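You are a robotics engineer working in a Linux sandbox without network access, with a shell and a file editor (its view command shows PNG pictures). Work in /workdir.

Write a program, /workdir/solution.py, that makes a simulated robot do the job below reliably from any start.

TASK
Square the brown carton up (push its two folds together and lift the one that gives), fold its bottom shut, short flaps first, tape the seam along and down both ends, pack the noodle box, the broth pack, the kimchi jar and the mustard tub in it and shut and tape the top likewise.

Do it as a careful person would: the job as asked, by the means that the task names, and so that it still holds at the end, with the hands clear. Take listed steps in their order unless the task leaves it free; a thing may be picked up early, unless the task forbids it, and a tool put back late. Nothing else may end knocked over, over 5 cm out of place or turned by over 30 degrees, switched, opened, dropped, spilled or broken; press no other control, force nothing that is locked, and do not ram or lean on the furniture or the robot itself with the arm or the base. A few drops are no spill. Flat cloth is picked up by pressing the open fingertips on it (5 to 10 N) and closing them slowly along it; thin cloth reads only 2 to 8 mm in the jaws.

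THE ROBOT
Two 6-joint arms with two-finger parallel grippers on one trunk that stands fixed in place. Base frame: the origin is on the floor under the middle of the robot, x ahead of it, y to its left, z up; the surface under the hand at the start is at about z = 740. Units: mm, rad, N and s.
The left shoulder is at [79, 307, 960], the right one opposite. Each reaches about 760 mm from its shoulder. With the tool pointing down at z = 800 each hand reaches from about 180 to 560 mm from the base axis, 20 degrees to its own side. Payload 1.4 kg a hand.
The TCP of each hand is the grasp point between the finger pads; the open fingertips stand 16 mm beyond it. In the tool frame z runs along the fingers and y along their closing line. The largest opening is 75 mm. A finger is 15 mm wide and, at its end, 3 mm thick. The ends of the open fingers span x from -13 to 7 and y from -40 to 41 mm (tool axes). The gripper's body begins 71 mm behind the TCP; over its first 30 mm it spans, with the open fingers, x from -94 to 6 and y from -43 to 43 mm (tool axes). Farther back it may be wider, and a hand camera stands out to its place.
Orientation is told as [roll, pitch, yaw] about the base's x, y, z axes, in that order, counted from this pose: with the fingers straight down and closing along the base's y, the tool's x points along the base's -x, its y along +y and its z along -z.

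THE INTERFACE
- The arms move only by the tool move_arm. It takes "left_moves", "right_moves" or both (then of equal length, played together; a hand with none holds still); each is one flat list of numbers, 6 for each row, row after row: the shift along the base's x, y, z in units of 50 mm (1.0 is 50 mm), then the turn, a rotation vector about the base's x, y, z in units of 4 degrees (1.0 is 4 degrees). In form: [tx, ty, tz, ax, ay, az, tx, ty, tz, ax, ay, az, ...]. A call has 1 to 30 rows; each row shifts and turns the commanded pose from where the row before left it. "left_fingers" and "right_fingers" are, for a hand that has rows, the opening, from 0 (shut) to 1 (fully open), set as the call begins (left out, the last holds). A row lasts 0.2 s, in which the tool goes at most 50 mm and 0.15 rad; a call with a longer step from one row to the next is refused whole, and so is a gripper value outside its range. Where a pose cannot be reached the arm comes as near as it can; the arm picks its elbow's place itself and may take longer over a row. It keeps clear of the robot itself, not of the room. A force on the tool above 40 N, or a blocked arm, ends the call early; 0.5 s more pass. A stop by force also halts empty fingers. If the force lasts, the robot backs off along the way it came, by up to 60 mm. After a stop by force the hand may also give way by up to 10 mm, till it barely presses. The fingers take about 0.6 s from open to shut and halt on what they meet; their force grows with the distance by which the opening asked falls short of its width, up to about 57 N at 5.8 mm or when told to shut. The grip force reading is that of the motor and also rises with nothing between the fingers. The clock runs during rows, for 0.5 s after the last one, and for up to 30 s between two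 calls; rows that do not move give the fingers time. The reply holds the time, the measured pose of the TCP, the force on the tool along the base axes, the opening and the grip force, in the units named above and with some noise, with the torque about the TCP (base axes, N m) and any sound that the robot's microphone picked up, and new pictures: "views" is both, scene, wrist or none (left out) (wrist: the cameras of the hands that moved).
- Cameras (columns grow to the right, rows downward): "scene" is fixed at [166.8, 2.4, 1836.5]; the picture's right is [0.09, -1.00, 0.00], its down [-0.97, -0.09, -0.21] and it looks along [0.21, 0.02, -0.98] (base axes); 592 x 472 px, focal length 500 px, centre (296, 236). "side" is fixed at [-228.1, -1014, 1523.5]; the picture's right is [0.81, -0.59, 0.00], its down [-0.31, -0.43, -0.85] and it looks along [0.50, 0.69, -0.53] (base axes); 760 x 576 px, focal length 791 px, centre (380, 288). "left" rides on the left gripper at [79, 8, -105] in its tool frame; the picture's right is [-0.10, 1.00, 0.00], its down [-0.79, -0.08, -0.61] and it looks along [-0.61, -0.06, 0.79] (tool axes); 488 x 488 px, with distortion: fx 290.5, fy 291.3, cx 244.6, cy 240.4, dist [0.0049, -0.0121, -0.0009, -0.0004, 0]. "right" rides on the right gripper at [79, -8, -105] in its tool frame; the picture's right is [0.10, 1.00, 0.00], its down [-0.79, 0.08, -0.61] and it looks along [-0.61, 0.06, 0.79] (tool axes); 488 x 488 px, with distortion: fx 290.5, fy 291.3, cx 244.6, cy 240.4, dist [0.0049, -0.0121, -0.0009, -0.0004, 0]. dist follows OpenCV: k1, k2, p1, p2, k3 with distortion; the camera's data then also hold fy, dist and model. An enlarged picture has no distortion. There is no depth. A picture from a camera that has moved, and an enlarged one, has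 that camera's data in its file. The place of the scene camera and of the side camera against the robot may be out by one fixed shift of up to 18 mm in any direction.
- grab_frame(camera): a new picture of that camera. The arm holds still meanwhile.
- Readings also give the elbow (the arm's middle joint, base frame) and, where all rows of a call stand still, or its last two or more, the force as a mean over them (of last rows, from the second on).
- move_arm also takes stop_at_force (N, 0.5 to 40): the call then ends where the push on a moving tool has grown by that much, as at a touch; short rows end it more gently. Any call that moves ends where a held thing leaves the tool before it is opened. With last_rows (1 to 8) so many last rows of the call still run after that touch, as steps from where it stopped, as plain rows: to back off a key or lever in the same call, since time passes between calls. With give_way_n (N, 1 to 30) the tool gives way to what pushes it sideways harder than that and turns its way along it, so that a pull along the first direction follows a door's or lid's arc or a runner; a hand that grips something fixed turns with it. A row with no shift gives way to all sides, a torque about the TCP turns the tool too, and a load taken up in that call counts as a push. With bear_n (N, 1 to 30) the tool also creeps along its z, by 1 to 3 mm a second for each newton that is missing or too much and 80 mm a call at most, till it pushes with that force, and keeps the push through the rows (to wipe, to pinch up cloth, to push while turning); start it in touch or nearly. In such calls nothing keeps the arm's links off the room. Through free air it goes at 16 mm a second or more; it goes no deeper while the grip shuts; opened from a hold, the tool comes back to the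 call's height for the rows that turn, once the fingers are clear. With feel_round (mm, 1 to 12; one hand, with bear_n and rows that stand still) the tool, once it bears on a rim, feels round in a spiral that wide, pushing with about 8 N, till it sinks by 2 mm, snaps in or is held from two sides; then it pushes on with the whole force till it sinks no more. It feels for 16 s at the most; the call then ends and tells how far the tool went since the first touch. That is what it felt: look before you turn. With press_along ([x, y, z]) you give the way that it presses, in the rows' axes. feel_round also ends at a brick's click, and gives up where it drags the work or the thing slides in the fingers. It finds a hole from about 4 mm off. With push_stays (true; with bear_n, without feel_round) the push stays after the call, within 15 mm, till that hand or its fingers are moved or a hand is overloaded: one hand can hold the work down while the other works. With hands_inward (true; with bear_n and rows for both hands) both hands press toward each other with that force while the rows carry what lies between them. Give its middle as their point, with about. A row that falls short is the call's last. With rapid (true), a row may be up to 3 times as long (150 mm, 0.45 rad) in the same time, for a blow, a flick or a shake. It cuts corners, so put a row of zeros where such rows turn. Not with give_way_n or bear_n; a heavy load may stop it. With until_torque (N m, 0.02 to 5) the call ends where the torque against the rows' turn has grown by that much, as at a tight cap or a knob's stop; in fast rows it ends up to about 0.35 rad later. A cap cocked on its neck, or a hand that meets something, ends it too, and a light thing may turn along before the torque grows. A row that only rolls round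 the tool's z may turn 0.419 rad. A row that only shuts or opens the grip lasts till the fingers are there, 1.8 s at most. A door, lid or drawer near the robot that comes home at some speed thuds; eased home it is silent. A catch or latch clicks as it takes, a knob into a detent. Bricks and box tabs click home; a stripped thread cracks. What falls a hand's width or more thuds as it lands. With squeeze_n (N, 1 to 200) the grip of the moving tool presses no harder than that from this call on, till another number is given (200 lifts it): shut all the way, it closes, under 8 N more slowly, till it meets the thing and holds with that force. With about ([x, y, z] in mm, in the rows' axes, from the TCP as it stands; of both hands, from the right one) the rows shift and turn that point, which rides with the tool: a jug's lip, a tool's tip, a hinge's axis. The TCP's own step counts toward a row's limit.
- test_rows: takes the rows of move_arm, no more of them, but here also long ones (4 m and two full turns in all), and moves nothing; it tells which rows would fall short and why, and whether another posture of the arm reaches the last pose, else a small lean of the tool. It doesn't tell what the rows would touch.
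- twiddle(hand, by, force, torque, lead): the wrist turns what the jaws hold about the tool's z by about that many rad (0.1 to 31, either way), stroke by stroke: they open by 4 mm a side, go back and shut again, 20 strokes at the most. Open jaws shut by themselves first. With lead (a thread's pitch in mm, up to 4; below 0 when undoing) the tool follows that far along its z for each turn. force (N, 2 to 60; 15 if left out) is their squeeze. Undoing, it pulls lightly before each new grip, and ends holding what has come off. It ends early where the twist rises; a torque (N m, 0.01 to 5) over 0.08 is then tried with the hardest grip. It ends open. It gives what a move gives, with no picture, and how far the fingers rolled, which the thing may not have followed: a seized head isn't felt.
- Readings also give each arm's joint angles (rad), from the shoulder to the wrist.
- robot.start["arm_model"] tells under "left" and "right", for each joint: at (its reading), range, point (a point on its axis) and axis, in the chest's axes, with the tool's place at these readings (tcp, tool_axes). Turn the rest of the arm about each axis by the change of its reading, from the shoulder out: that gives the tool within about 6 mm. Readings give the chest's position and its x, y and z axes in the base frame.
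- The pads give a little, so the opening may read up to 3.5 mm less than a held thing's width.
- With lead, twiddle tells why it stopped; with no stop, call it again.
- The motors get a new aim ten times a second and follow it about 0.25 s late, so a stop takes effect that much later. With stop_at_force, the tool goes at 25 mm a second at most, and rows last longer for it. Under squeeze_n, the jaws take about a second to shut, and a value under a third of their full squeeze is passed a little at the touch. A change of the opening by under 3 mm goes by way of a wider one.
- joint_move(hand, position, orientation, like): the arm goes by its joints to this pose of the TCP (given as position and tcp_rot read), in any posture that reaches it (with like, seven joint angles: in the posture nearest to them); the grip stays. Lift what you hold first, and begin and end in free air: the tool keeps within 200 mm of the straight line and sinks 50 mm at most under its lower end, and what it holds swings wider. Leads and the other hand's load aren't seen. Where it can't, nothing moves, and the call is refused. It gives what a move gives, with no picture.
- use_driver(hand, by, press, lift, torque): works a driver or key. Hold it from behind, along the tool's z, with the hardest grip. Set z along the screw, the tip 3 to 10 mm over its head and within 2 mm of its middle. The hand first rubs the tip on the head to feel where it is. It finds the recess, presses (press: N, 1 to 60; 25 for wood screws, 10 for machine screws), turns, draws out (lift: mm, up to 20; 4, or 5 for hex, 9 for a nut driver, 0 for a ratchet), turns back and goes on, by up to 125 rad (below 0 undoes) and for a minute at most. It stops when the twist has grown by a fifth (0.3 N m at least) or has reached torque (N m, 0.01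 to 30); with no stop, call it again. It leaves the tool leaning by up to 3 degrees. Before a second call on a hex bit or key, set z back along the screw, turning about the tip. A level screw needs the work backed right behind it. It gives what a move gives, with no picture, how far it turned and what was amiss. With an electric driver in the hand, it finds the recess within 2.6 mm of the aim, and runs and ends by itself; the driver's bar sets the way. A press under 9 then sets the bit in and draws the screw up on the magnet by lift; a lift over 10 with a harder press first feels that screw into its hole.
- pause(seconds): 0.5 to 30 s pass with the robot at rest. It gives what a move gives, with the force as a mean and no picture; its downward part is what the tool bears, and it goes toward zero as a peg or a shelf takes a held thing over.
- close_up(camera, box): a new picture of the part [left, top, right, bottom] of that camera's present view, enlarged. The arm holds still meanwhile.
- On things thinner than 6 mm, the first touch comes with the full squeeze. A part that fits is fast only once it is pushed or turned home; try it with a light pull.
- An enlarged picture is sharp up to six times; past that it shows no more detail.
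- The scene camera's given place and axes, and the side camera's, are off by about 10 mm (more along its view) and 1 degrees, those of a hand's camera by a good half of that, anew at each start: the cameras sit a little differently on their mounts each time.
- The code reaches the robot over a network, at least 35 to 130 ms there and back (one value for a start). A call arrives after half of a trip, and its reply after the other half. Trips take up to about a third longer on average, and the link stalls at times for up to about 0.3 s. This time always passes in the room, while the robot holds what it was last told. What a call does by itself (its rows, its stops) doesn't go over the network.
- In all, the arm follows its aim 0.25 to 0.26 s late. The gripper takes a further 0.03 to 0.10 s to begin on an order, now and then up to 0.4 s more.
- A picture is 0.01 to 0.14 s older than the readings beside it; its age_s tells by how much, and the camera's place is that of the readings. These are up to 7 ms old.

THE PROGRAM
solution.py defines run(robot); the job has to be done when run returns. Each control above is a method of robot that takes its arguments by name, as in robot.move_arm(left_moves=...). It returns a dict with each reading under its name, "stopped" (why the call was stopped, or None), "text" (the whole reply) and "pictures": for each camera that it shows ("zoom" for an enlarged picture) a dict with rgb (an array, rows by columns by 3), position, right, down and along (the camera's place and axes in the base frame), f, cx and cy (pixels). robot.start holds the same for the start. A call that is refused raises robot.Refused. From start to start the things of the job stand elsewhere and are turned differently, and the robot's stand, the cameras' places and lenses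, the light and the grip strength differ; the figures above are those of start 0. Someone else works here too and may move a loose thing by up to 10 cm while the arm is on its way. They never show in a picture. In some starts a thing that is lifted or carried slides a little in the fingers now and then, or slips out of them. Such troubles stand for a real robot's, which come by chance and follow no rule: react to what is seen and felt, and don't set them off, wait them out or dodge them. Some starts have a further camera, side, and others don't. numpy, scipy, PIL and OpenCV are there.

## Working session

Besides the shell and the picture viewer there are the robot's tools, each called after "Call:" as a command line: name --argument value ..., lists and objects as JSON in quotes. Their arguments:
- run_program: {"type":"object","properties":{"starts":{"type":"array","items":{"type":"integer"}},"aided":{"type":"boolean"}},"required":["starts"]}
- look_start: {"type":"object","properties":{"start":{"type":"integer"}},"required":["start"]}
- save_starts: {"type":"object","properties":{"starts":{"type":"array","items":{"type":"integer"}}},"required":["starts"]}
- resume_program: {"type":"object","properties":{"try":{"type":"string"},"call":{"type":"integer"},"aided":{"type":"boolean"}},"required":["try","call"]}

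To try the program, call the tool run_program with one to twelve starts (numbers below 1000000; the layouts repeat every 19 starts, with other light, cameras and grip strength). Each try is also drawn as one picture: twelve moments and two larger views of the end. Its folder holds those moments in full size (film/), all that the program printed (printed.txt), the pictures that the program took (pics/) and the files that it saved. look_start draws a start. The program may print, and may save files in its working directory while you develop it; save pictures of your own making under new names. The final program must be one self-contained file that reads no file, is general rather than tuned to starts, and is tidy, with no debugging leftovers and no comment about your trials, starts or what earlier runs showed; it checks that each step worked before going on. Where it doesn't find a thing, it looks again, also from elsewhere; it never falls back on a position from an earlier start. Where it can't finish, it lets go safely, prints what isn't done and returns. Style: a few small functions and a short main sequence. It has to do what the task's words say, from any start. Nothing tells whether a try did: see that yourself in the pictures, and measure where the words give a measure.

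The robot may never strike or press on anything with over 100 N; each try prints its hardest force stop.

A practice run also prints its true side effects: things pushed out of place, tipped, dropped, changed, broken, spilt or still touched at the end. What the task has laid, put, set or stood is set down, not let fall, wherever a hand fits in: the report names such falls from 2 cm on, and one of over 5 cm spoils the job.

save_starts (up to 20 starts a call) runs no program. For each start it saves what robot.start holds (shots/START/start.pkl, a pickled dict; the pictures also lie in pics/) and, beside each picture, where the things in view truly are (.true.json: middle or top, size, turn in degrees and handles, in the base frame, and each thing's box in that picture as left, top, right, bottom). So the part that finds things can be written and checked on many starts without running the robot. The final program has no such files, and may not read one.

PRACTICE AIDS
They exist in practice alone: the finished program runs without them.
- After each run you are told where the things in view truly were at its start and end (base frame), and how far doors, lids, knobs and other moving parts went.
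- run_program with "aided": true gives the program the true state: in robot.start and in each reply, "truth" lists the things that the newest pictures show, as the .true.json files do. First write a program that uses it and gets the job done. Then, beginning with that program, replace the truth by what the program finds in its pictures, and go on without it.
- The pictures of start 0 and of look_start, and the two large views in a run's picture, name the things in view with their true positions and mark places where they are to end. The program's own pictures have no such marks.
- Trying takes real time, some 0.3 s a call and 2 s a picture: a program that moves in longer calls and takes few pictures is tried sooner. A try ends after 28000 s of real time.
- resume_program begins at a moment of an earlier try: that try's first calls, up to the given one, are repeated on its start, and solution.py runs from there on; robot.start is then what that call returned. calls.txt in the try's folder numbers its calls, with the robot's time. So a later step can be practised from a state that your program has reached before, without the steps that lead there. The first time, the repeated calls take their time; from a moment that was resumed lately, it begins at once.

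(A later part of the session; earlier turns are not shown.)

```bash
cd /workdir; ls; ls exp old tools
```

```text
build.sh
ed.py
exp
last.sh
lg.sh
mv.sh
old
pics
pv.sh
runs
shots
solution.py
src
start0
states
sum.sh
tools
view
exp:
a1.py
boxlib.py
c1.py
d1.py
e1.py
e2.py
e3.py
e4.py
e5.py
e6.py
e7.py
e8.py
f1.py
f2.py
flaplib.py
fliplib.py
g1.py
g2.py
g3.py
g4.py
gunlib.py
holdlib.py
kin_old.py
motion_old.py
p1.py
r1.py
r2.py
r3.py
rolllib.py
sq.py
steps.py
t1.py
t2.py
t3.py
t4.py
t5.py
t6.py
tapelib.py

old:
dev.py
kin.py
motion.py
src_066
src_068
vision.py

tools:
camerr.py
cat.py
chk.py
coll.py
dry.py
lay.py
layouts.py
m.py
names.py
off.py
packkin.py
pinchkin.py
plat.py
rect.py
rollkin.py
rollkin2.py
showdata.py
stiff.py
t.py
tapekin.py
tapekin2.py
tapekin3.py
tapekin4.py
tapekin5.py
tapekin6.py
top.py
v1.py
v2.py
v3.py
vlib.py
wristpic.py
```

```bash
cd /workdir && for s in 19 24 21 28 31 20; do echo "--- $s"; grep -E "bear|line_up|up_first|along_top|down_last|cut " runs/068_start$s/log.txt | head -14 | cut -c1-150; done
```

```text
--- 19
328#137 bear r [ 286 -220  909] R [2 2 0] [172  35  66] 6 -> [ 300 -200  908] 
334#142 bear r [ 376 -298  909] R [2 2 0] [172  35  66] 6 -> [ 389 -277  906] 
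335#143 line_up  -> None F(406,-157,927|139)
338#145 bear r [ 507 -246  875] R [-2  2  0] [172  35  66] 6 -> [ 513 -247  875] 
344#151 up_first_end  -> 3 F(418,-168,927|139)
348#153 bear r [ 498 -238  942] R [ 0  0 -3] [172  35  66] 6 -> [ 505 -232  948] 
351#157 along_top -106 -73 -> 1 F(418,-168,927|139)
364#167 along_top -57 55 -> 7 F(418,-168,927|139)
372#172 along_top 68 106 -> 2 F(418,-168,927|139)
376#174 bear r [328 -90 923] R [ 1 -1  0] [172  35  66] 4 -> [326 -87 922] 
381#181 down_last_end  -> 3 F(418,-168,943|139)
385#184 cut  -> True F(418,-168,943|139)
828#356 bear r [ 285 -203  838] R [2 2 0] [172  35  66] 6 -> [ 296 -188  838] 
833#361 bear r [ 369 -289  838] R [2 2 0] [172  35  66] 6 -> [ 379 -273  837] 
--- 24
445#200 bear r [ 290 -215  909] R [2 2 0] [172  35  66] 6 -> [ 284 -213  909] 
449#204 bear r [ 385 -288  909] R [2 2 0] [172  35  66] 6 -> [ 385 -280  912] 
450#205 line_up  -> None F(393,-164,927|146)
454#207 bear r [ 506 -239  875] R [-2  1  0] [172  35  66] 6 -> [ 496 -231  876] 
459#213 up_first_end  -> 3 F(393,-163,927|146)
463#215 bear r [ 481 -222  942] R [ 0  0 -3] [172  35  66] 6 -> [ 480 -220  946] 
466#219 along_top -106 -73 -> 1 F(393,-163,927|146)
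480#229 along_top -57 55 -> 7 F(393,-163,927|146)
487#234 along_top 68 106 -> 2 F(393,-163,927|146)
490#236 bear r [293 -97 911] R [ 1 -1  0] [172  35  66] 4 -> [285 -84 908] 
496#243 down_last_end  -> 3 F(393,-163,935|146)
501#247 cut  -> True F(393,-163,935|146)
905#407 bear r [ 291 -209  838] R [2 2 0] [172  35  66] 6 -> [ 291 -204  839] 
909#410 bear r [ 384 -284  838] R [2 2 0] [172  35  66] 6 -> [ 382 -277  837] 
--- 21
326#137 bear r [ 289 -220  909] R [2 2 0] [172  35  66] 6 -> [ 283 -219  906] 
330#140 bear r [ 381 -297  909] R [2 2 0] [172  35  66] 6 -> [ 379 -292  909] 
331#141 line_up  -> None F(393,-175,927|143)
335#144 bear r [ 500 -257  875] R [-2  2  0] [172  35  66] 6 -> [ 485 -245  873] 
341#150 up_first_end  -> 2 F(387,-170,927|143)
345#153 bear r [ 471 -235  942] R [ 0  0 -3] [172  35  66] 6 -> [ 467 -233  934] 
349#157 along_top -106 -73 -> 1 F(387,-170,927|143)
363#167 along_top -57 55 -> 8 F(387,-170,927|143)
370#172 along_top 68 106 -> 2 F(387,-170,927|143)
375#175 bear r [292 -97 887] R [ 1 -1  0] [172  35  66] 4 -> [ 296 -101  887] 
381#182 down_last_end  -> 2 F(387,-170,910|143)
388#188 cut  -> True F(387,-170,910|143)
--- 28
348#148 bear r [ 283 -218  909] R [2 2 0] [172  35  66] 6 -> [ 281 -218  906] 
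351#151 bear r [ 371 -299  909] R [2 2 0] [172  35  66] 6 -> [ 371 -297  909] 
352#152 line_up  -> None F(388,-177,927|139)
357#155 bear r [ 490 -266  875] R [-2  2  0] [172  35  66] 6 -> [ 471 -253  873] 
362#161 up_first_end  -> 3 F(380,-170,927|139)
366#164 bear r [ 460 -240  942] R [ 0  0 -3] [172  35  66] 6 -> [ 457 -242  929] 
370#168 along_top -106 -73 -> 1 F(380,-170,927|139)
383#178 along_top -57 55 -> 7 F(380,-170,927|139)
390#183 along_top 68 106 -> 2 F(380,-170,927|139)
395#186 bear r [287 -88 879] R [ 1 -1  0] [172  35  66] 4 -> [299 -98 879] 
400#193 down_last_end  -> 2 F(380,-170,904|139)
408#199 cut  -> True F(380,-170,904|139)
--- 31
330#137 bear r [ 316 -194  909] R [2 2 0] [172  35  66] 6 -> [ 324 -183  911] 
334#141 bear r [ 404 -275  909] R [2 2 0] [172  35  66] 6 -> [ 410 -264  911] 
335#142 line_up  -> None F(431,-144,927|137)
339#144 bear r [ 529 -236  875] R [-2  2  0] [172  35  66] 6 -> [ 521 -232  873] 
344#150 up_first_end  -> 3 F(433,-145,927|137)
348#152 bear r [ 510 -218  942] R [ 0  0 -3] [172  35  66] 6 -> [ 512 -216  946] 
352#156 along_top -106 -73 -> 1 F(433,-145,927|137)
366#166 along_top -57 55 -> 7 F(433,-145,927|137)
373#171 along_top 68 106 -> 3 F(433,-145,927|137)
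378#175 bear r [326 -70 887] R [ 1 -1  0] [172  35  66] 4 -> [331 -66 887] 
385#182 down_last_end  -> 2 F(433,-145,936|137)
388#185 cut  -> True F(433,-145,936|137)
932#414 bear r [ 318 -179  838] R [2 2 0] [172  35  66] 6 -> [ 327 -170  837] 
937#418 bear r [ 398 -269  838] R [2 2 0] [172  35  66] 6 -> [ 407 -260  838] 
--- 20
331#148 bear r [ 289 -209  909] R [2 2 0] [172  35  66] 6 -> [ 300 -193  911] 
336#152 bear r [ 382 -284  909] R [2 2 0] [172  35  66] 6 -> [ 390 -269  909] 
337#153 line_up  -> None F(403,-147,927|140)
341#156 bear r [ 505 -235  875] R [-2  2  0] [172  35  66] 6 -> [ 492 -224  873] 
346#162 up_first_end  -> 2 F(398,-144,927|140)
350#164 bear r [ 479 -212  942] R [ 0  0 -3] [172  35  66] 6 -> [ 487 -224  942] 
354#168 along_top -106 -73 -> 0 F(398,-144,927|140)
359#172 along_top -57 55 FAILED Failed the tape gun ran off the carton
  File "solution.py", line 1241, in along_top
```

```bash
cd /workdir && cat ed.py; cat tools/names.py; cat tools/off.py; grep -n "roll " runs/068_start19/moves.txt | head -40 | cut -c1-170
```

```text
import sys
def sub(f, a, b, n=1):
    p='/workdir/src/'+f+'.py'; s=open(p).read()
    assert s.count(a)>=1, ('missing', f, a[:60])
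    assert n==0 or s.count(a)==n, ('count', s.count(a), a[:60])
    open(p,'w').write(s.replace(a,b))
def between(f, a, z, b):
    p='/workdir/src/'+f+'.py'; s=open(p).read(); i=s.index(a); j=s.index(z,i) if z else len(s)
    open(p,'w').write(s[:i]+b+s[j:])
# reports global names that solution.py uses but never defines
import runpy, dis, builtins, types
g = runpy.run_path('/workdir/solution.py')
def walk(c):
    for i in dis.get_instructions(c):
        if i.opname in ('LOAD_GLOBAL',) and i.argval not in g and not hasattr(builtins, i.argval): print('UNDEFINED', i.argval, 'in', c.co_name); globals()['bad'] = 1
    for k in c.co_consts:
        if isinstance(k, types.CodeType): walk(k)
walk(compile(open('/workdir/solution.py').read(), 's', 'exec'))
raise SystemExit(globals().get('bad', 0))
# offline helpers: exec solution sources without dev part
import sys, os, json, glob, re, pickle
import numpy as np, cv2
from PIL import Image
_src = ''.join(open('/workdir/src/%s.py' % n).read() for n in 'kin motion vision scene goods carton tape main'.split())
exec(compile(_src, 'sol', 'exec'))
np.set_printoptions(precision=1, suppress=True, linewidth=200)
def pic(path):
    d = json.load(open(path[:-4] + '.json')); d = {k: np.array(v) if isinstance(v, list) else v for k, v in d.items()}
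    d['rgb'] = np.array(Image.open(path).convert('RGB')); return d
def shift_of(run):
    m = re.findall(r'place_camera.*?\[(.*?)\]', open(run + '/log.txt').read())
    return vec(*map(float, m[-1].split()))
def view_of(run, k=-1, cam='scene', shift=None):
    p = sorted(glob.glob(run + '/pics/*%s.png' % cam))[k]; d = pic(p)
    v = View(d, (shift_of(run) if shift is None else shift) if cam == 'scene' else ZERO)
    v.rgb = d['rgb'] if d.get('dist') is None else cv2.undistort(d['rgb'], v.lens, np.array(d['dist'], float)); return v
def draw(v, shape, f, mask=None, half=130, scale=2):
    im = v.rgb[..., ::-1].copy()
    if mask: im = (im * (0.35 + 0.65 * v.masks[mask][..., None]) + 60 * v.masks[mask][..., None]).clip(0, 255).astype(np.uint8)
    im = cv2.resize(im, None, fx=scale, fy=scale)
    for u in v.project(v.outline([f.world(p) for p in shape.parts])[0]): cv2.circle(im, (int((u[0] + .5) * scale), int((u[1] + .5) * scale)), 1, (255, 0, 255), -1)
    c = (v.project(f.at(z=shape.size[2] / 2)) * scale).astype(int); h = half * scale
    im = cv2.copyMakeBorder(im, h, h, h, h, cv2.BORDER_CONSTANT)
    return im[c[1]:c[1] + 2 * h, c[0]:c[0] + 2 * h]
def montage(ims, cols, out='/workdir/view/a.png'):
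    ims = ims + [ims[0] * 0] * (-len(ims) % cols)
    cv2.imwrite(out, np.vstack([np.hstack(ims[i:i + cols]) for i in range(0, len(ims), cols)]))
def show(f): return 'F(%.0f,%.0f,%.0f|%.1f)' % (*f.origin, f.azimuth) if f else None
114:340#146 roll r tip[ 525 -233 1056] F[ 6 -5 -4] w22  
115:340#147 roll r tip[ 522 -233 1064] F[ 4 -4 -5] w22  heard: rip 
116:341#148 roll r tip[ 521 -234 1074] F[ 5 -5 -6] w22  
117:342#149 roll r tip[ 520 -235 1085] F[ 6 -5 -6] w22  heard: rip 
118:343#150 roll r tip[ 519 -235 1095] F[ 5 -4 -7] w22  
119:344#151 roll r tip[ 520 -235 1104] F[ 4 -5 -5] w22  heard: rip 
122:348#154 roll r tip[ 491 -208 1131] F[1 0 2] w22  BOX[ 401 -162  871  139] rW=87 lW=87 lB=97 rB=96
123:349#155 roll r tip[ 484 -203 1130] F[ 2 -2  4] w22  
124:350#156 roll r tip[ 476 -197 1130] F[ 2 -0  3] w22  
125:351#157 roll r tip[ 466 -188 1130] F[ 1 -1  4] w22  heard: rip BOX[ 401 -162  871  139] rW=88 lW=88 lB=97 rB=96
127:355#159 roll r tip[ 454 -175 1131] F[ 1 -1  4] w22  heard: rip 
128:356#160 roll r tip[ 444 -167 1131] F[ 1 -0  4] w22  heard: rip 
129:357#161 roll r tip[ 434 -158 1131] F[ 1 -0  3] w22  
130:358#162 roll r tip[ 420 -146 1131] F[ 1 -0  4] w22  heard: rip 
131:359#163 roll r tip[ 399 -127 1130] F[ 1 -0  4] w22  heard: rip 
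132:360#164 roll r tip[ 378 -110 1128] F[0 0 2] w22  heard: rip 
133:362#165 roll r tip[ 358  -93 1125] F[-1  0  5] w22  
134:363#166 roll r tip[ 339  -76 1120] F[ 1 -0  1] w22  heard: rip 
135:364#167 roll r tip[ 320  -60 1115] F[1 0 3] w22  heard: rip 
137:368#169 roll r tip[ 310  -52 1114] F[ 0 -1  4] w22  
138:370#170 roll r tip[ 302  -43 1113] F[ 2 -1  0] w22  heard: rip 
139:370#171 roll r tip[ 291  -34 1113] F[-0 -1  3] w22  
140:372#172 roll r tip[ 283  -24 1113] F[ 0 -1  4] w22  heard: rip 
143:376#175 roll r tip[ 250    2 1069] F[-3  1 -6] w22  
144:377#176 roll r tip[ 252    2 1071] F[-4  3 -5] w22  heard: rip 
145:378#177 roll r tip[ 254    1 1064] F[-6  4 -3] w22  heard: rip 
146:379#178 roll r tip[ 255    2 1056] F[-5  4 -4] w22  
147:380#179 roll r tip[ 255    2 1047] F[-4  4 -3] w22  heard: rip 
148:380#180 roll r tip[ 254    1 1039] F[-4  4 -3] w22  
149:381#181 roll r tip[ 254    1 1031] F[-4  4 -3] w22  BOX[ 414 -172  871  140] rW=88 lW=88 lB=97 rB=96
150:382#182 roll r tip[ 266   -7 1043] F[-3  4 -4] w22  heard: snap 
289:839#365 roll r tip[ 517 -243  985] F[ 5 -4 -4] w22  heard: snap, rip 
290:840#366 roll r tip[ 514 -242  995] F[ 6 -5 -6] w22  heard: snap, rip 
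291:840#367 roll r tip[ 514 -243 1005] F[ 6 -6 -5] w22  
292:841#368 roll r tip[ 513 -243 1014] F[ 6 -4 -6] w22  heard: rip 
293:842#369 roll r tip[ 513 -244 1024] F[ 5 -5 -6] w22  
294:843#370 roll r tip[ 513 -244 1033] F[ 5 -5 -6] w22  heard: rip 
297:848#373 roll r tip[ 486 -217 1056] F[1 2 2] w22  
298:848#374 roll r tip[ 483 -212 1056] F[ 2 -0  2] w22  
299:849#375 roll r tip[ 475 -201 1056] F[ 2 -0  4] w22  
```

```bash
cd /workdir && grep -n "snap" runs/06[678]_start*/moves.txt | cut -c1-150; sed -n 280,325p runs/068_start19/moves.txt | cut -c1-150
```

```text
runs/066_start6/moves.txt:138:336#167 roll r tip[ 233   26 1033] F[-3  2 -4] w22  heard: snap
runs/066_start6/moves.txt:315:803#385 roll r tip[222  46 945] F[-4  4 -5] w22  heard: snap, rip
runs/066_start6/moves.txt:317:805#387 go r tip[ 237   37 1091] F[ 0  1 -5] w22  heard: snap
runs/067_start19/moves.txt:138:360#170 go r tip[ 230    9 1041] F[-0  1 -3] w22  heard: snap
runs/067_start23/moves.txt:148:375#180 roll r tip[ 250  -26 1042] F[-4  4 -4] w22  heard: snap
runs/067_start23/moves.txt:338:896#416 roll r tip[246  -6 955] F[-5  4 -4] w22  heard: snap
runs/068_start19/moves.txt:150:382#182 roll r tip[ 266   -7 1043] F[-3  4 -4] w22  heard: snap 
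runs/068_start19/moves.txt:289:839#365 roll r tip[ 517 -243  985] F[ 5 -4 -4] w22  heard: snap, rip 
runs/068_start19/moves.txt:290:840#366 roll r tip[ 514 -242  995] F[ 6 -5 -6] w22  heard: snap, rip 
runs/068_start19/moves.txt:324:881#400 roll r tip[261  24 955] F[-6  4 -3] w22  heard: snap, rip 
runs/068_start19/moves.txt:325:882#401 roll r tip[272  16 967] F[-2  4 -5] w22  heard: snap 
runs/068_start20/moves.txt:134:357#170 change_hold l tip[455 -76 954] F[-3  2  1] w42  heard: snap BOX[428 -46 871 101] rW=87 lW=87 lB=96 rB=96 fB=53 
runs/068_start21/moves.txt:154:388#188 go r tip[ 228  -25 1153] F[ 0 -1 -5] w22  heard: snap 
runs/068_start24/moves.txt:205:498#245 roll r tip[ 230  -31 1048] F[-6  3 -2] w22  heard: snap 
runs/068_start24/moves.txt:334:915#415 roll r tip[ 503 -220  994] F[ 7 -4 -6] w22  heard: snap, rip 
runs/068_start24/moves.txt:370:958#451 roll r tip[244  -8 974] F[-4  4 -3] w22  heard: snap 
runs/068_start28/moves.txt:168:408#199 go r tip[ 241  -24 1147] F[-0 -1 -5] w22  heard: snap 
runs/068_start31/moves.txt:141:379#176 roll r tip[ 265   14 1042] F[-3  4 -5] w22  heard: snap, rip BOX[ 434 -142  872  138] rW=88 lW=88 lB=98 rB=96
runs/068_start31/moves.txt:148:386#183 roll r tip[ 293    5 1042] F[-4  3 -4] w22  heard: snap BOX[ 440 -147  871  141] rW=88 lW=88 lB=98 rB=96 bT=5
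runs/068_start31/moves.txt:332:944#423 roll r tip[ 530 -218  994] F[ 6 -6 -5] w22  heard: snap, rip 
runs/068_start31/moves.txt:361:993#461 bear r tip[ 447 -159  974] F[ 2 -2  3] w23  heard: snap 
828#356 bear r tip[ 287 -156 1020] F[-1 -3 -4] w22  
829#357 go r tip[ 276 -163 1016] F[-1  0 -4] w22  
830#358 go r tip[ 351 -262 1016] F[ 0  1 -5] w22  
831#359 bear r tip[ 361 -247 1026] F[-2  0 -4] w22  
832#360 bear r tip[ 369 -242 1020] F[-0 -2 -3] w22  
833#361 bear r tip[ 372 -240 1019] F[-4 -3 -5] w22  
834#362 go r tip[ 359 -248 1017] F[ 2 -1 -3] w22  
836#363 go r tip[ 529 -257  987] F[-2  0 -4] w22  
838#364 bear r tip[ 516 -243  989] F[ 2 -2 -4] w22  heard: rip 
839#365 roll r tip[ 517 -243  985] F[ 5 -4 -4] w22  heard: snap, rip 
840#366 roll r tip[ 514 -242  995] F[ 6 -5 -6] w22  heard: snap, rip 
840#367 roll r tip[ 514 -243 1005] F[ 6 -6 -5] w22  
841#368 roll r tip[ 513 -243 1014] F[ 6 -4 -6] w22  heard: rip 
842#369 roll r tip[ 513 -244 1024] F[ 5 -5 -6] w22  
843#370 roll r tip[ 513 -244 1033] F[ 5 -5 -6] w22  heard: rip 
845#371 go r tip[ 488 -216 1060] F[ 2 -1 -4] w22  
847#372 bear r tip[ 490 -215 1057] F[-0 -0  1] w22  heard: rip 
848#373 roll r tip[ 486 -217 1056] F[1 2 2] w22  
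848#374 roll r tip[ 483 -212 1056] F[ 2 -0  2] w22  
849#375 roll r tip[ 475 -201 1056] F[ 2 -0  4] w22  
850#376 roll r tip[ 466 -191 1056] F[ 1 -0  3] w22  heard: rip 
854#377 change_hold l tip[ 483 -105  899] F[-2  1 -0] w41  BOX[ 408 -162  797  136] rW=88 lW=88 lT=92 rT=96
854#378 roll r tip[ 454 -178 1056] F[ 1 -1  3] w22  heard: rip 
856#379 roll r tip[ 445 -170 1056] F[ 1 -0  4] w22  heard: rip 
856#380 roll r tip[ 436 -160 1057] F[ 2 -1  4] w22  heard: rip 
858#381 roll r tip[ 422 -146 1056] F[ 0 -1  3] w22  heard: rip 
859#382 roll r tip[ 404 -127 1056] F[3 0 4] w22  
860#383 roll r tip[ 385 -108 1053] F[1 1 4] w22  heard: rip 
861#384 roll r tip[ 368  -89 1049] F[1 0 3] w22  
862#385 roll r tip[ 349  -71 1045] F[ 1 -0  4] w22  heard: rip 
864#386 roll r tip[ 331  -52 1039] F[ 1 -1  4] w22  heard: rip 
867#387 tape l tip[ 467 -161  856] F[ 0 -0 24] w41  BOX[ 460 -105  797  135] rW=88 lT=92 rT=96
868#388 roll r tip[ 323  -44 1038] F[ 0 -1  4] w22  
869#389 roll r tip[ 314  -33 1038] F[-0 -2  3] w22  heard: rip 
870#390 roll r tip[ 306  -23 1038] F[ 0 -1  2] w22  heard: rip 
871#391 roll r tip[ 298  -16 1037] F[ 1 -2  2] w22  
874#392 go r tip[254  30 988] F[-0 -1 -4] w22  
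875#393 bear r tip[266  22 989] F[-3  4 -3] w22  heard: rip 
876#394 roll r tip[259  25 993] F[-3  1 -4] w22  
877#395 roll r tip[259  24 995] F[-5  5 -4] w22  heard: rip 
877#396 roll r tip[261  24 989] F[-5  5 -3] w22  heard: rip 
878#397 roll r tip[261  24 980] F[-4  5 -2] w22  
879#398 roll r tip[262  24 971] F[-6  5 -3] w22  heard: rip 
880#399 roll r tip[262  24 963] F[-5  5 -3] w22  
881#400 roll r tip[261  24 955] F[-6  4 -3] w22  heard: snap, rip 
882#401 roll r tip[272  16 967] F[-2  4 -5] w22  heard: snap 
```

```bash
cd /workdir && ls runs/068_start19 | head -80 | tr '\n' ' '; ls runs/068_start19/film; ls runs/068_start24/film; ls runs | tail -20; cat runs/068_start19/printed.txt | tail -5; sed -n 328,340p runs/068_start24/moves.txt | cut -c1-150; sed -n 326,362p runs/068_start31/moves.txt | cut -c1-150
```

```text
calls.txt film film.png log.txt moves.txt pics printed.txt s01_tips.jpg s02_red.jpg s03_box.jpg s04_kim.jpg s05_kim.jpg s06_bro.jpg s07_bro.jpg s08_box.jpg s09_box.jpg s10_box.jpg s11_box.jpg s12_box.jpg s13_box.jpg s14_box.jpg s15_red.jpg s16_red.jpg s17_red.jpg s18_red.jpg s19_red.jpg s20_red.jpg s21_box.jpg s22_box.jpg s23_box.jpg s24_noo.jpg s25_noo.jpg s26_bro.jpg s27_bro.jpg s28_bro.jpg s29_bro.jpg s30_kim.jpg s31_kim.jpg s32_kim.jpg s33_kim.jpg s34_mus.jpg s35_mus.jpg s36_mus.jpg s37_mus.jpg s38_mus.jpg s39_box.jpg s40_box.jpg s41_box.jpg s42_box.jpg s43_red.jpg s44_red.jpg s45_red.jpg s46_box.jpg s47_red.jpg s48_red.jpg s49_red.jpg solution.py 00_0s.png
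01_36s.png
02_88s.png
03_123s.png
04_190s.png
05_271s.png
06_416s.png
07_514s.png
08_637s.png
09_718s.png
10_790s.png
11_939s.png
00_0s.png
01_64s.png
02_100s.png
03_172s.png
04_231s.png
05_345s.png
06_388s.png
07_531s.png
08_641s.png
09_826s.png
10_915s.png
11_1016s.png
067_start21
067_start22
067_start23
067_start24
067_start27
067_start28
067_start30
067_start31
067_start36
067_start37
068_start19
068_start20
068_start21
068_start22
068_start24
068_start27
068_start28
068_start30
068_start31
068_start36
Trying again: the mustard tub has moved
908#409 go r tip[ 361 -262 1014] F[-1  0 -5] w22  
909#410 bear r tip[ 369 -248 1020] F[ 0 -0 -7] w22  
910#411 go r tip[ 359 -257 1017] F[ 1 -0 -5] w22  
912#412 go r tip[ 531 -244  986] F[ 0  0 -3] w22  
913#413 bear r tip[ 512 -227  985] F[ 3 -2 -4] w22  
915#414 roll r tip[ 506 -221  985] F[ 8 -5 -4] w22  heard: rip 
915#415 roll r tip[ 503 -220  994] F[ 7 -4 -6] w22  heard: snap, rip 
916#416 roll r tip[ 502 -220 1004] F[ 5 -4 -6] w22  
917#417 roll r tip[ 502 -221 1014] F[ 6 -4 -5] w22  heard: rip 
918#418 roll r tip[ 502 -222 1023] F[ 6 -4 -6] w22  
918#419 roll r tip[ 502 -222 1032] F[ 6 -4 -5] w22  heard: rip 
921#420 go r tip[ 473 -197 1060] F[ 1 -0 -3] w22  
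922#421 bear r tip[ 475 -197 1056] F[0 1 2] w22  heard: rip 
936#417 bear r tip[ 394 -229 1027] F[-2 -0 -5] w22  
937#418 bear r tip[ 401 -227 1020] F[-2 -3 -4] w22  
938#419 go r tip[ 390 -237 1018] F[ 1  1 -4] w22  
940#420 go r tip[ 557 -251  985] F[ 1 -1 -4] w22  
942#421 bear r tip[ 538 -229  985] F[ 2 -2 -4] w22  
943#422 roll r tip[ 532 -221  984] F[ 5 -5 -3] w22  heard: rip 
944#423 roll r tip[ 530 -218  994] F[ 6 -6 -5] w22  heard: snap, rip 
945#424 roll r tip[ 530 -219 1004] F[ 5 -6 -7] w22  
946#425 roll r tip[ 529 -219 1014] F[ 6 -5 -5] w22  heard: rip 
947#426 roll r tip[ 529 -219 1023] F[ 5 -6 -6] w22  
948#427 roll r tip[ 529 -219 1031] F[ 6 -5 -6] w22  heard: rip 
950#428 go r tip[ 505 -191 1059] F[ 0  1 -4] w22  
952#429 bear r tip[ 507 -191 1055] F[ 1  0 -2] w22  heard: rip 
953#430 roll r tip[ 505 -193 1053] F[2 1 3] w22  
954#431 roll r tip[ 501 -187 1053] F[1 0 4] w22  
954#432 roll r tip[ 493 -178 1053] F[ 1 -1  3] w22  
956#433 roll r tip[ 484 -166 1053] F[ 1 -2  2] w22  heard: rip 
959#434 change_hold l tip[506 -82 894] F[-3  1 -1] w41  BOX[ 434 -136  797  132] rW=88 lW=88 lT=97 rT=97
960#435 roll r tip[ 471 -153 1054] F[ 2 -0  3] w22  heard: rip 
961#436 roll r tip[ 462 -142 1054] F[ 2 -2  4] w22  heard: rip 
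962#437 roll r tip[ 453 -132 1054] F[-0 -1  4] w22  
963#438 roll r tip[ 441 -118 1054] F[ 1 -1  1] w22  heard: rip 
964#439 roll r tip[ 422  -97 1051] F[ 1 -1  2] w22  heard: rip 
965#440 roll r tip[ 405  -78 1047] F[1 0 3] w22  heard: rip 
966#441 roll r tip[ 387  -57 1043] F[-0 -1  1] w22  
968#442 roll r tip[ 371  -38 1037] F[ 0 -2  2] w22  heard: rip 
969#443 roll r tip[ 355  -20 1030] F[-1  0  4] w22  heard: rip 
972#444 tape l tip[ 488 -136  854] F[-5  3 26] w41  BOX[488 -83 797 132] rW=88 lT=97 rT=97
974#445 roll r tip[ 349  -14 1029] F[ 1 -0  3] w22  right hand out of reach, approached as far as the arm can: row 2 (row 2: the arm would meet the ot
975#447 roll r tip[ 349  -14 1029] F[1 0 2] w22  right hand out of reach, approached as far as the arm can: row 1 (row 1: the arm would meet the other
977#449 roll r tip[ 349  -14 1029] F[ 0 -1  2] w22  right hand out of reach, approached as far as the arm can: row 1 (row 1: the arm would meet the ot
979#451 roll r tip[ 348  -13 1029] F[-1 -1  3] w22  right hand out of reach, approached as far as the arm can: row 1 (row 1: the arm would meet the ot
985#458 go r tip[ 357   -8 1017] F[-2  1 15] w23  heard: rip BOX[489 -83 797 132] rW=88 lT=97 rT=97
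987#459 bear r tip[297   5 987] F[ 2  1 16] w23  
991#460 bear r tip[ 383  -67 1001] F[-13   4  13] w23  
993#461 bear r tip[ 447 -159  974] F[ 2 -2  3] w23  heard: snap 
996#462 bear r tip[ 501 -227  949] F[-1  1 -5] w22  
```

View /workdir/runs/068_start19/film.png

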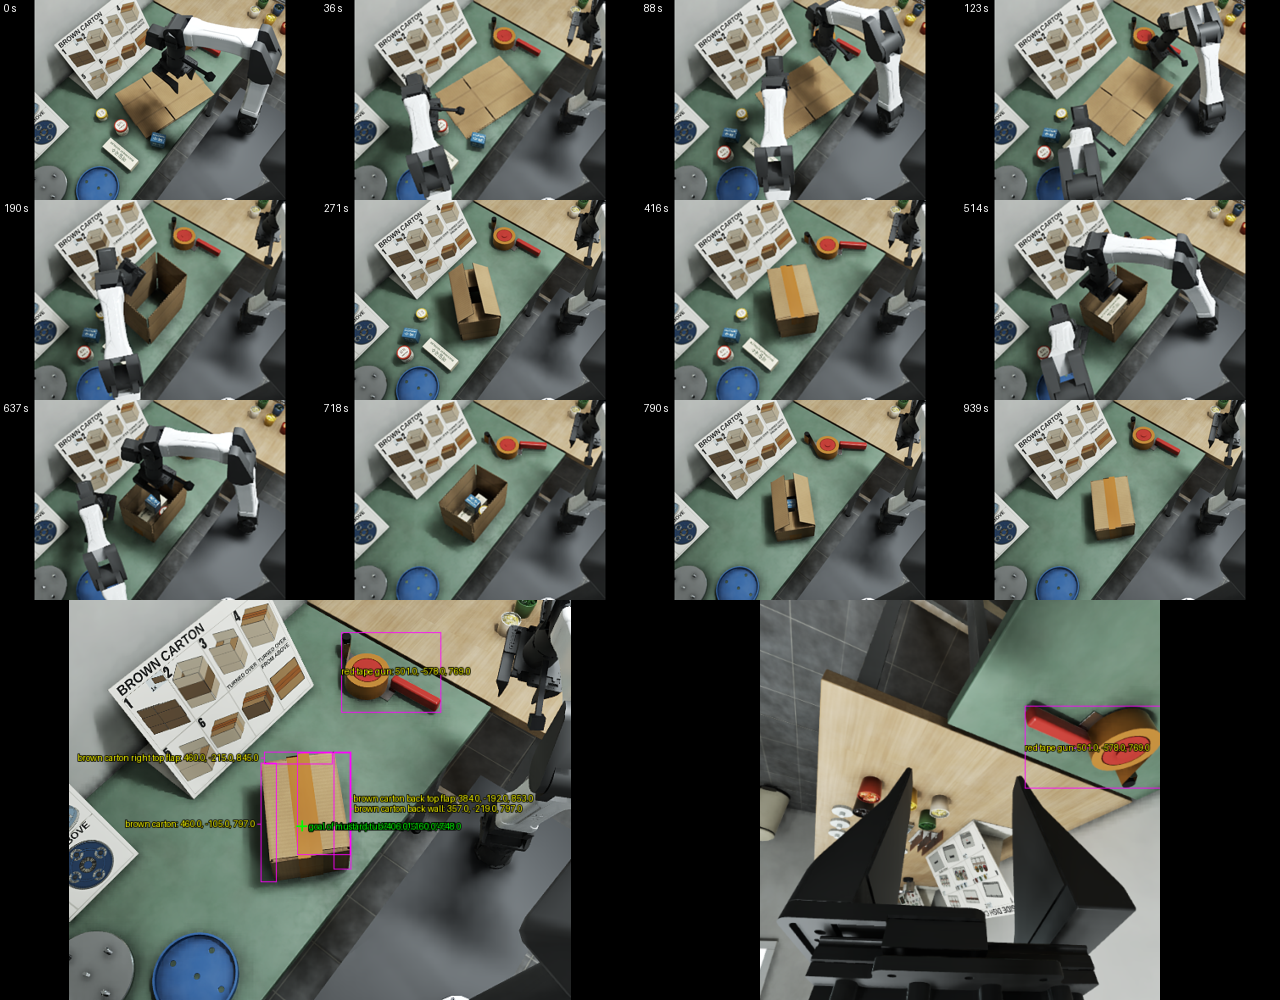

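```bash
cd /workdir && sed -n 132,150p runs/068_start31/moves.txt | cut -c1-170; echo; sed -n 138,156p runs/068_start21/moves.txt | cut -c1-170; echo;  sed -n 153,170p runs/068_start28/moves.txt | cut -c1-170; echo; sed -n 192,207p runs/068_start24/moves.txt | cut -c1-170
```

```text
364#165 roll r tip[ 360  -51 1113] F[-0 -2  2] w22  heard: rip 
366#166 roll r tip[ 339  -33 1107] F[ 1 -0  1] w22  heard: rip 
369#167 tape l tip[ 482 -136  930] F[-4  3 25] w41  BOX[ 432 -142  871  137] rW=88 lW=88 lB=98 rB=96
370#168 roll r tip[ 332  -25 1105] F[ 1 -1  2] w22  BOX[ 432 -142  871  138] rW=88 lW=88 lB=98 rB=96
371#169 roll r tip[ 321  -14 1106] F[ 2 -2  2] w22  heard: rip 
372#170 roll r tip[ 313   -4 1106] F[ 0 -2  1] w22  heard: rip 
373#171 roll r tip[ 304    6 1106] F[-1 -2  1] w22  heard: rip 
377#174 go r tip[ 283   25 1102] F[-1 -9  9] w22  BOX[ 434 -140  871  138] rW=88 lW=88 lB=98 rB=96
378#175 bear r tip[ 265   14 1040] F[-2  4 -4] w22  BOX[ 434 -140  871  137] rW=88 lW=88 lB=98 rB=96
379#176 roll r tip[ 265   14 1042] F[-3  4 -5] w22  heard: snap, rip BOX[ 434 -142  872  138] rW=88 lW=88 lB=98 rB=96
380#177 roll r tip[ 273   12 1056] F[-5  3 -6] w22  heard: rip BOX[ 437 -147  872  140] rW=88 lW=88 lB=98 rB=96 bT=4
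381#178 roll r tip[ 281   17 1056] F[-14   1  -3] w22  BOX[ 440 -145  871  141] rW=88 lW=88 lB=98 rB=96 bT=7
382#179 roll r tip[ 284   18 1054] F[-15   3  -2] w22  
383#180 roll r tip[ 284   17 1050] F[-10   4  -2] w22  
384#181 roll r tip[ 283   14 1039] F[-6  6 -2] w22  BOX[ 440 -146  871  141] rW=88 lW=88 lB=98 rB=96 bT=6
385#182 roll r tip[ 282   14 1030] F[-6  5 -3] w22  
386#183 roll r tip[ 293    5 1042] F[-4  3 -4] w22  heard: snap BOX[ 440 -147  871  141] rW=88 lW=88 lB=98 rB=96 bT=5
387#184 go r tip[ 312   -7 1059] F[ 0  0 -4] w22  
388#185 go r tip[ 318  -12 1185] F[-0 -1 -5] w22  

370#172 roll r tip[ 237  -29 1083] F[ 1  0 -4] w22  
373#173 go r tip[ 195    0 1033] F[-2  0 -3] w22  
374#174 bear r tip[ 213  -15 1031] F[-2  2 -3] w22  
375#175 bear r tip[ 216  -15 1030] F[-2  1 -4] w22  
376#176 roll r tip[ 217  -16 1036] F[-1  0 -5] w22  
377#177 roll r tip[ 219  -18 1039] F[-4  5 -4] w22  heard: rip 
377#178 roll r tip[ 221  -19 1031] F[-6  5 -4] w22  
378#179 roll r tip[ 220  -19 1022] F[-6  5 -3] w22  heard: rip 
379#180 roll r tip[ 219  -20 1014] F[-6  3 -2] w22  
380#181 roll r tip[ 219  -19 1007] F[-7  5 -4] w22  
381#182 roll r tip[219 -19 998] F[-5  4 -3] w22  
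382#183 roll r tip[ 231  -27 1008] F[-4  1 -5] w22  
383#184 roll r tip[ 247  -36 1029] F[-5  5 -1] w22  
384#185 roll r tip[ 259  -48 1044] F[-5  5 -1] w22  
385#186 roll r tip[ 271  -59 1054] F[-8  6  1] w22  BOX[ 399 -172  871  142] rW=87 lW=87 lB=93 rB=92
387#187 go r tip[ 242   -9 1045] F[ 0 -1 -6] w22  
388#188 go r tip[ 228  -25 1153] F[ 0 -1 -5] w22  heard: snap 
390#189 tape l tip[ 437 -159  952] F[ 2 -2  1] w41  
391#190 tape l tip[ 435 -159  993] F[-2  0  0] w41  

393#184 go r tip[ 203   11 1029] F[ 0  0 -4] w22  
394#185 bear r tip[ 218   -6 1024] F[-0  1 -3] w22  
395#186 bear r tip[ 226   -9 1024] F[-2  2 -4] w22  
396#187 roll r tip[ 228  -11 1029] F[-2  4 -4] w22  heard: rip 
397#188 roll r tip[ 230  -13 1034] F[-4  5 -6] w22  
397#189 roll r tip[ 231  -14 1027] F[-5  6 -3] w22  heard: rip 
398#190 roll r tip[ 230  -15 1020] F[-5  5 -3] w22  
399#191 roll r tip[ 230  -15 1011] F[-5  5 -3] w22  
400#192 roll r tip[ 229  -15 1003] F[-4  6 -3] w22  
400#193 roll r tip[228 -15 994] F[-4  6 -4] w22  
401#194 roll r tip[ 238  -21 1005] F[-6  7 -3] w22  
402#195 roll r tip[ 251  -31 1024] F[-5  6 -2] w22  
403#196 roll r tip[ 263  -44 1038] F[-5  6 -1] w22  
404#197 roll r tip[ 277  -55 1048] F[-5  6  4] w22  
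406#198 go r tip[ 254   -5 1039] F[-0  1 -5] w22  BOX[ 400 -167  871  136] rW=88 lW=88 lB=95 rB=93
408#199 go r tip[ 241  -24 1147] F[-0 -1 -5] w22  heard: snap 
409#200 tape l tip[ 431 -159  955] F[-3  2 -1] w41  
411#201 tape l tip[ 428 -153  996] F[ 2 -2  1] w41  

485#232 roll r tip[ 266  -52 1103] F[ 0 -1  2] w22  heard: rip 
486#233 roll r tip[ 252  -43 1104] F[ 2 -1  4] w22  heard: rip BOX[ 389 -170  871  147] rW=88 lW=88 lB=92 rB=94
487#234 roll r tip[ 241  -35 1104] F[ 0 -1  1] w22  
489#235 go r tip[ 188   -6 1059] F[-0 -1 -4] w22  
490#236 bear r tip[ 202  -13 1058] F[-4  3 -3] w22  heard: rip 
491#237 roll r tip[ 195  -12 1060] F[-2 -1 -6] w22  
492#238 roll r tip[ 196  -13 1062] F[-4  4 -5] w22  heard: rip BOX[ 390 -172  871  148] rW=88 lW=88 lB=92 rB=94
493#239 roll r tip[ 200  -11 1056] F[-7  4 -2] w22  heard: rip 
494#240 roll r tip[ 200  -12 1047] F[-5  5 -2] w22  
494#241 roll r tip[ 199  -13 1039] F[-6  4 -3] w22  
495#242 roll r tip[ 199  -12 1031] F[-6  4 -3] w22  heard: rip 
496#243 roll r tip[ 199  -12 1023] F[-6  4 -4] w22  
497#244 roll r tip[ 211  -20 1034] F[-2  3 -5] w22  
498#245 roll r tip[ 230  -31 1048] F[-6  3 -2] w22  heard: snap 
499#246 go r tip[ 228  -26 1058] F[-0 -1 -5] w22  
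501#247 go r tip[ 223  -29 1181] F[ 0 -2 -6] w22  
```

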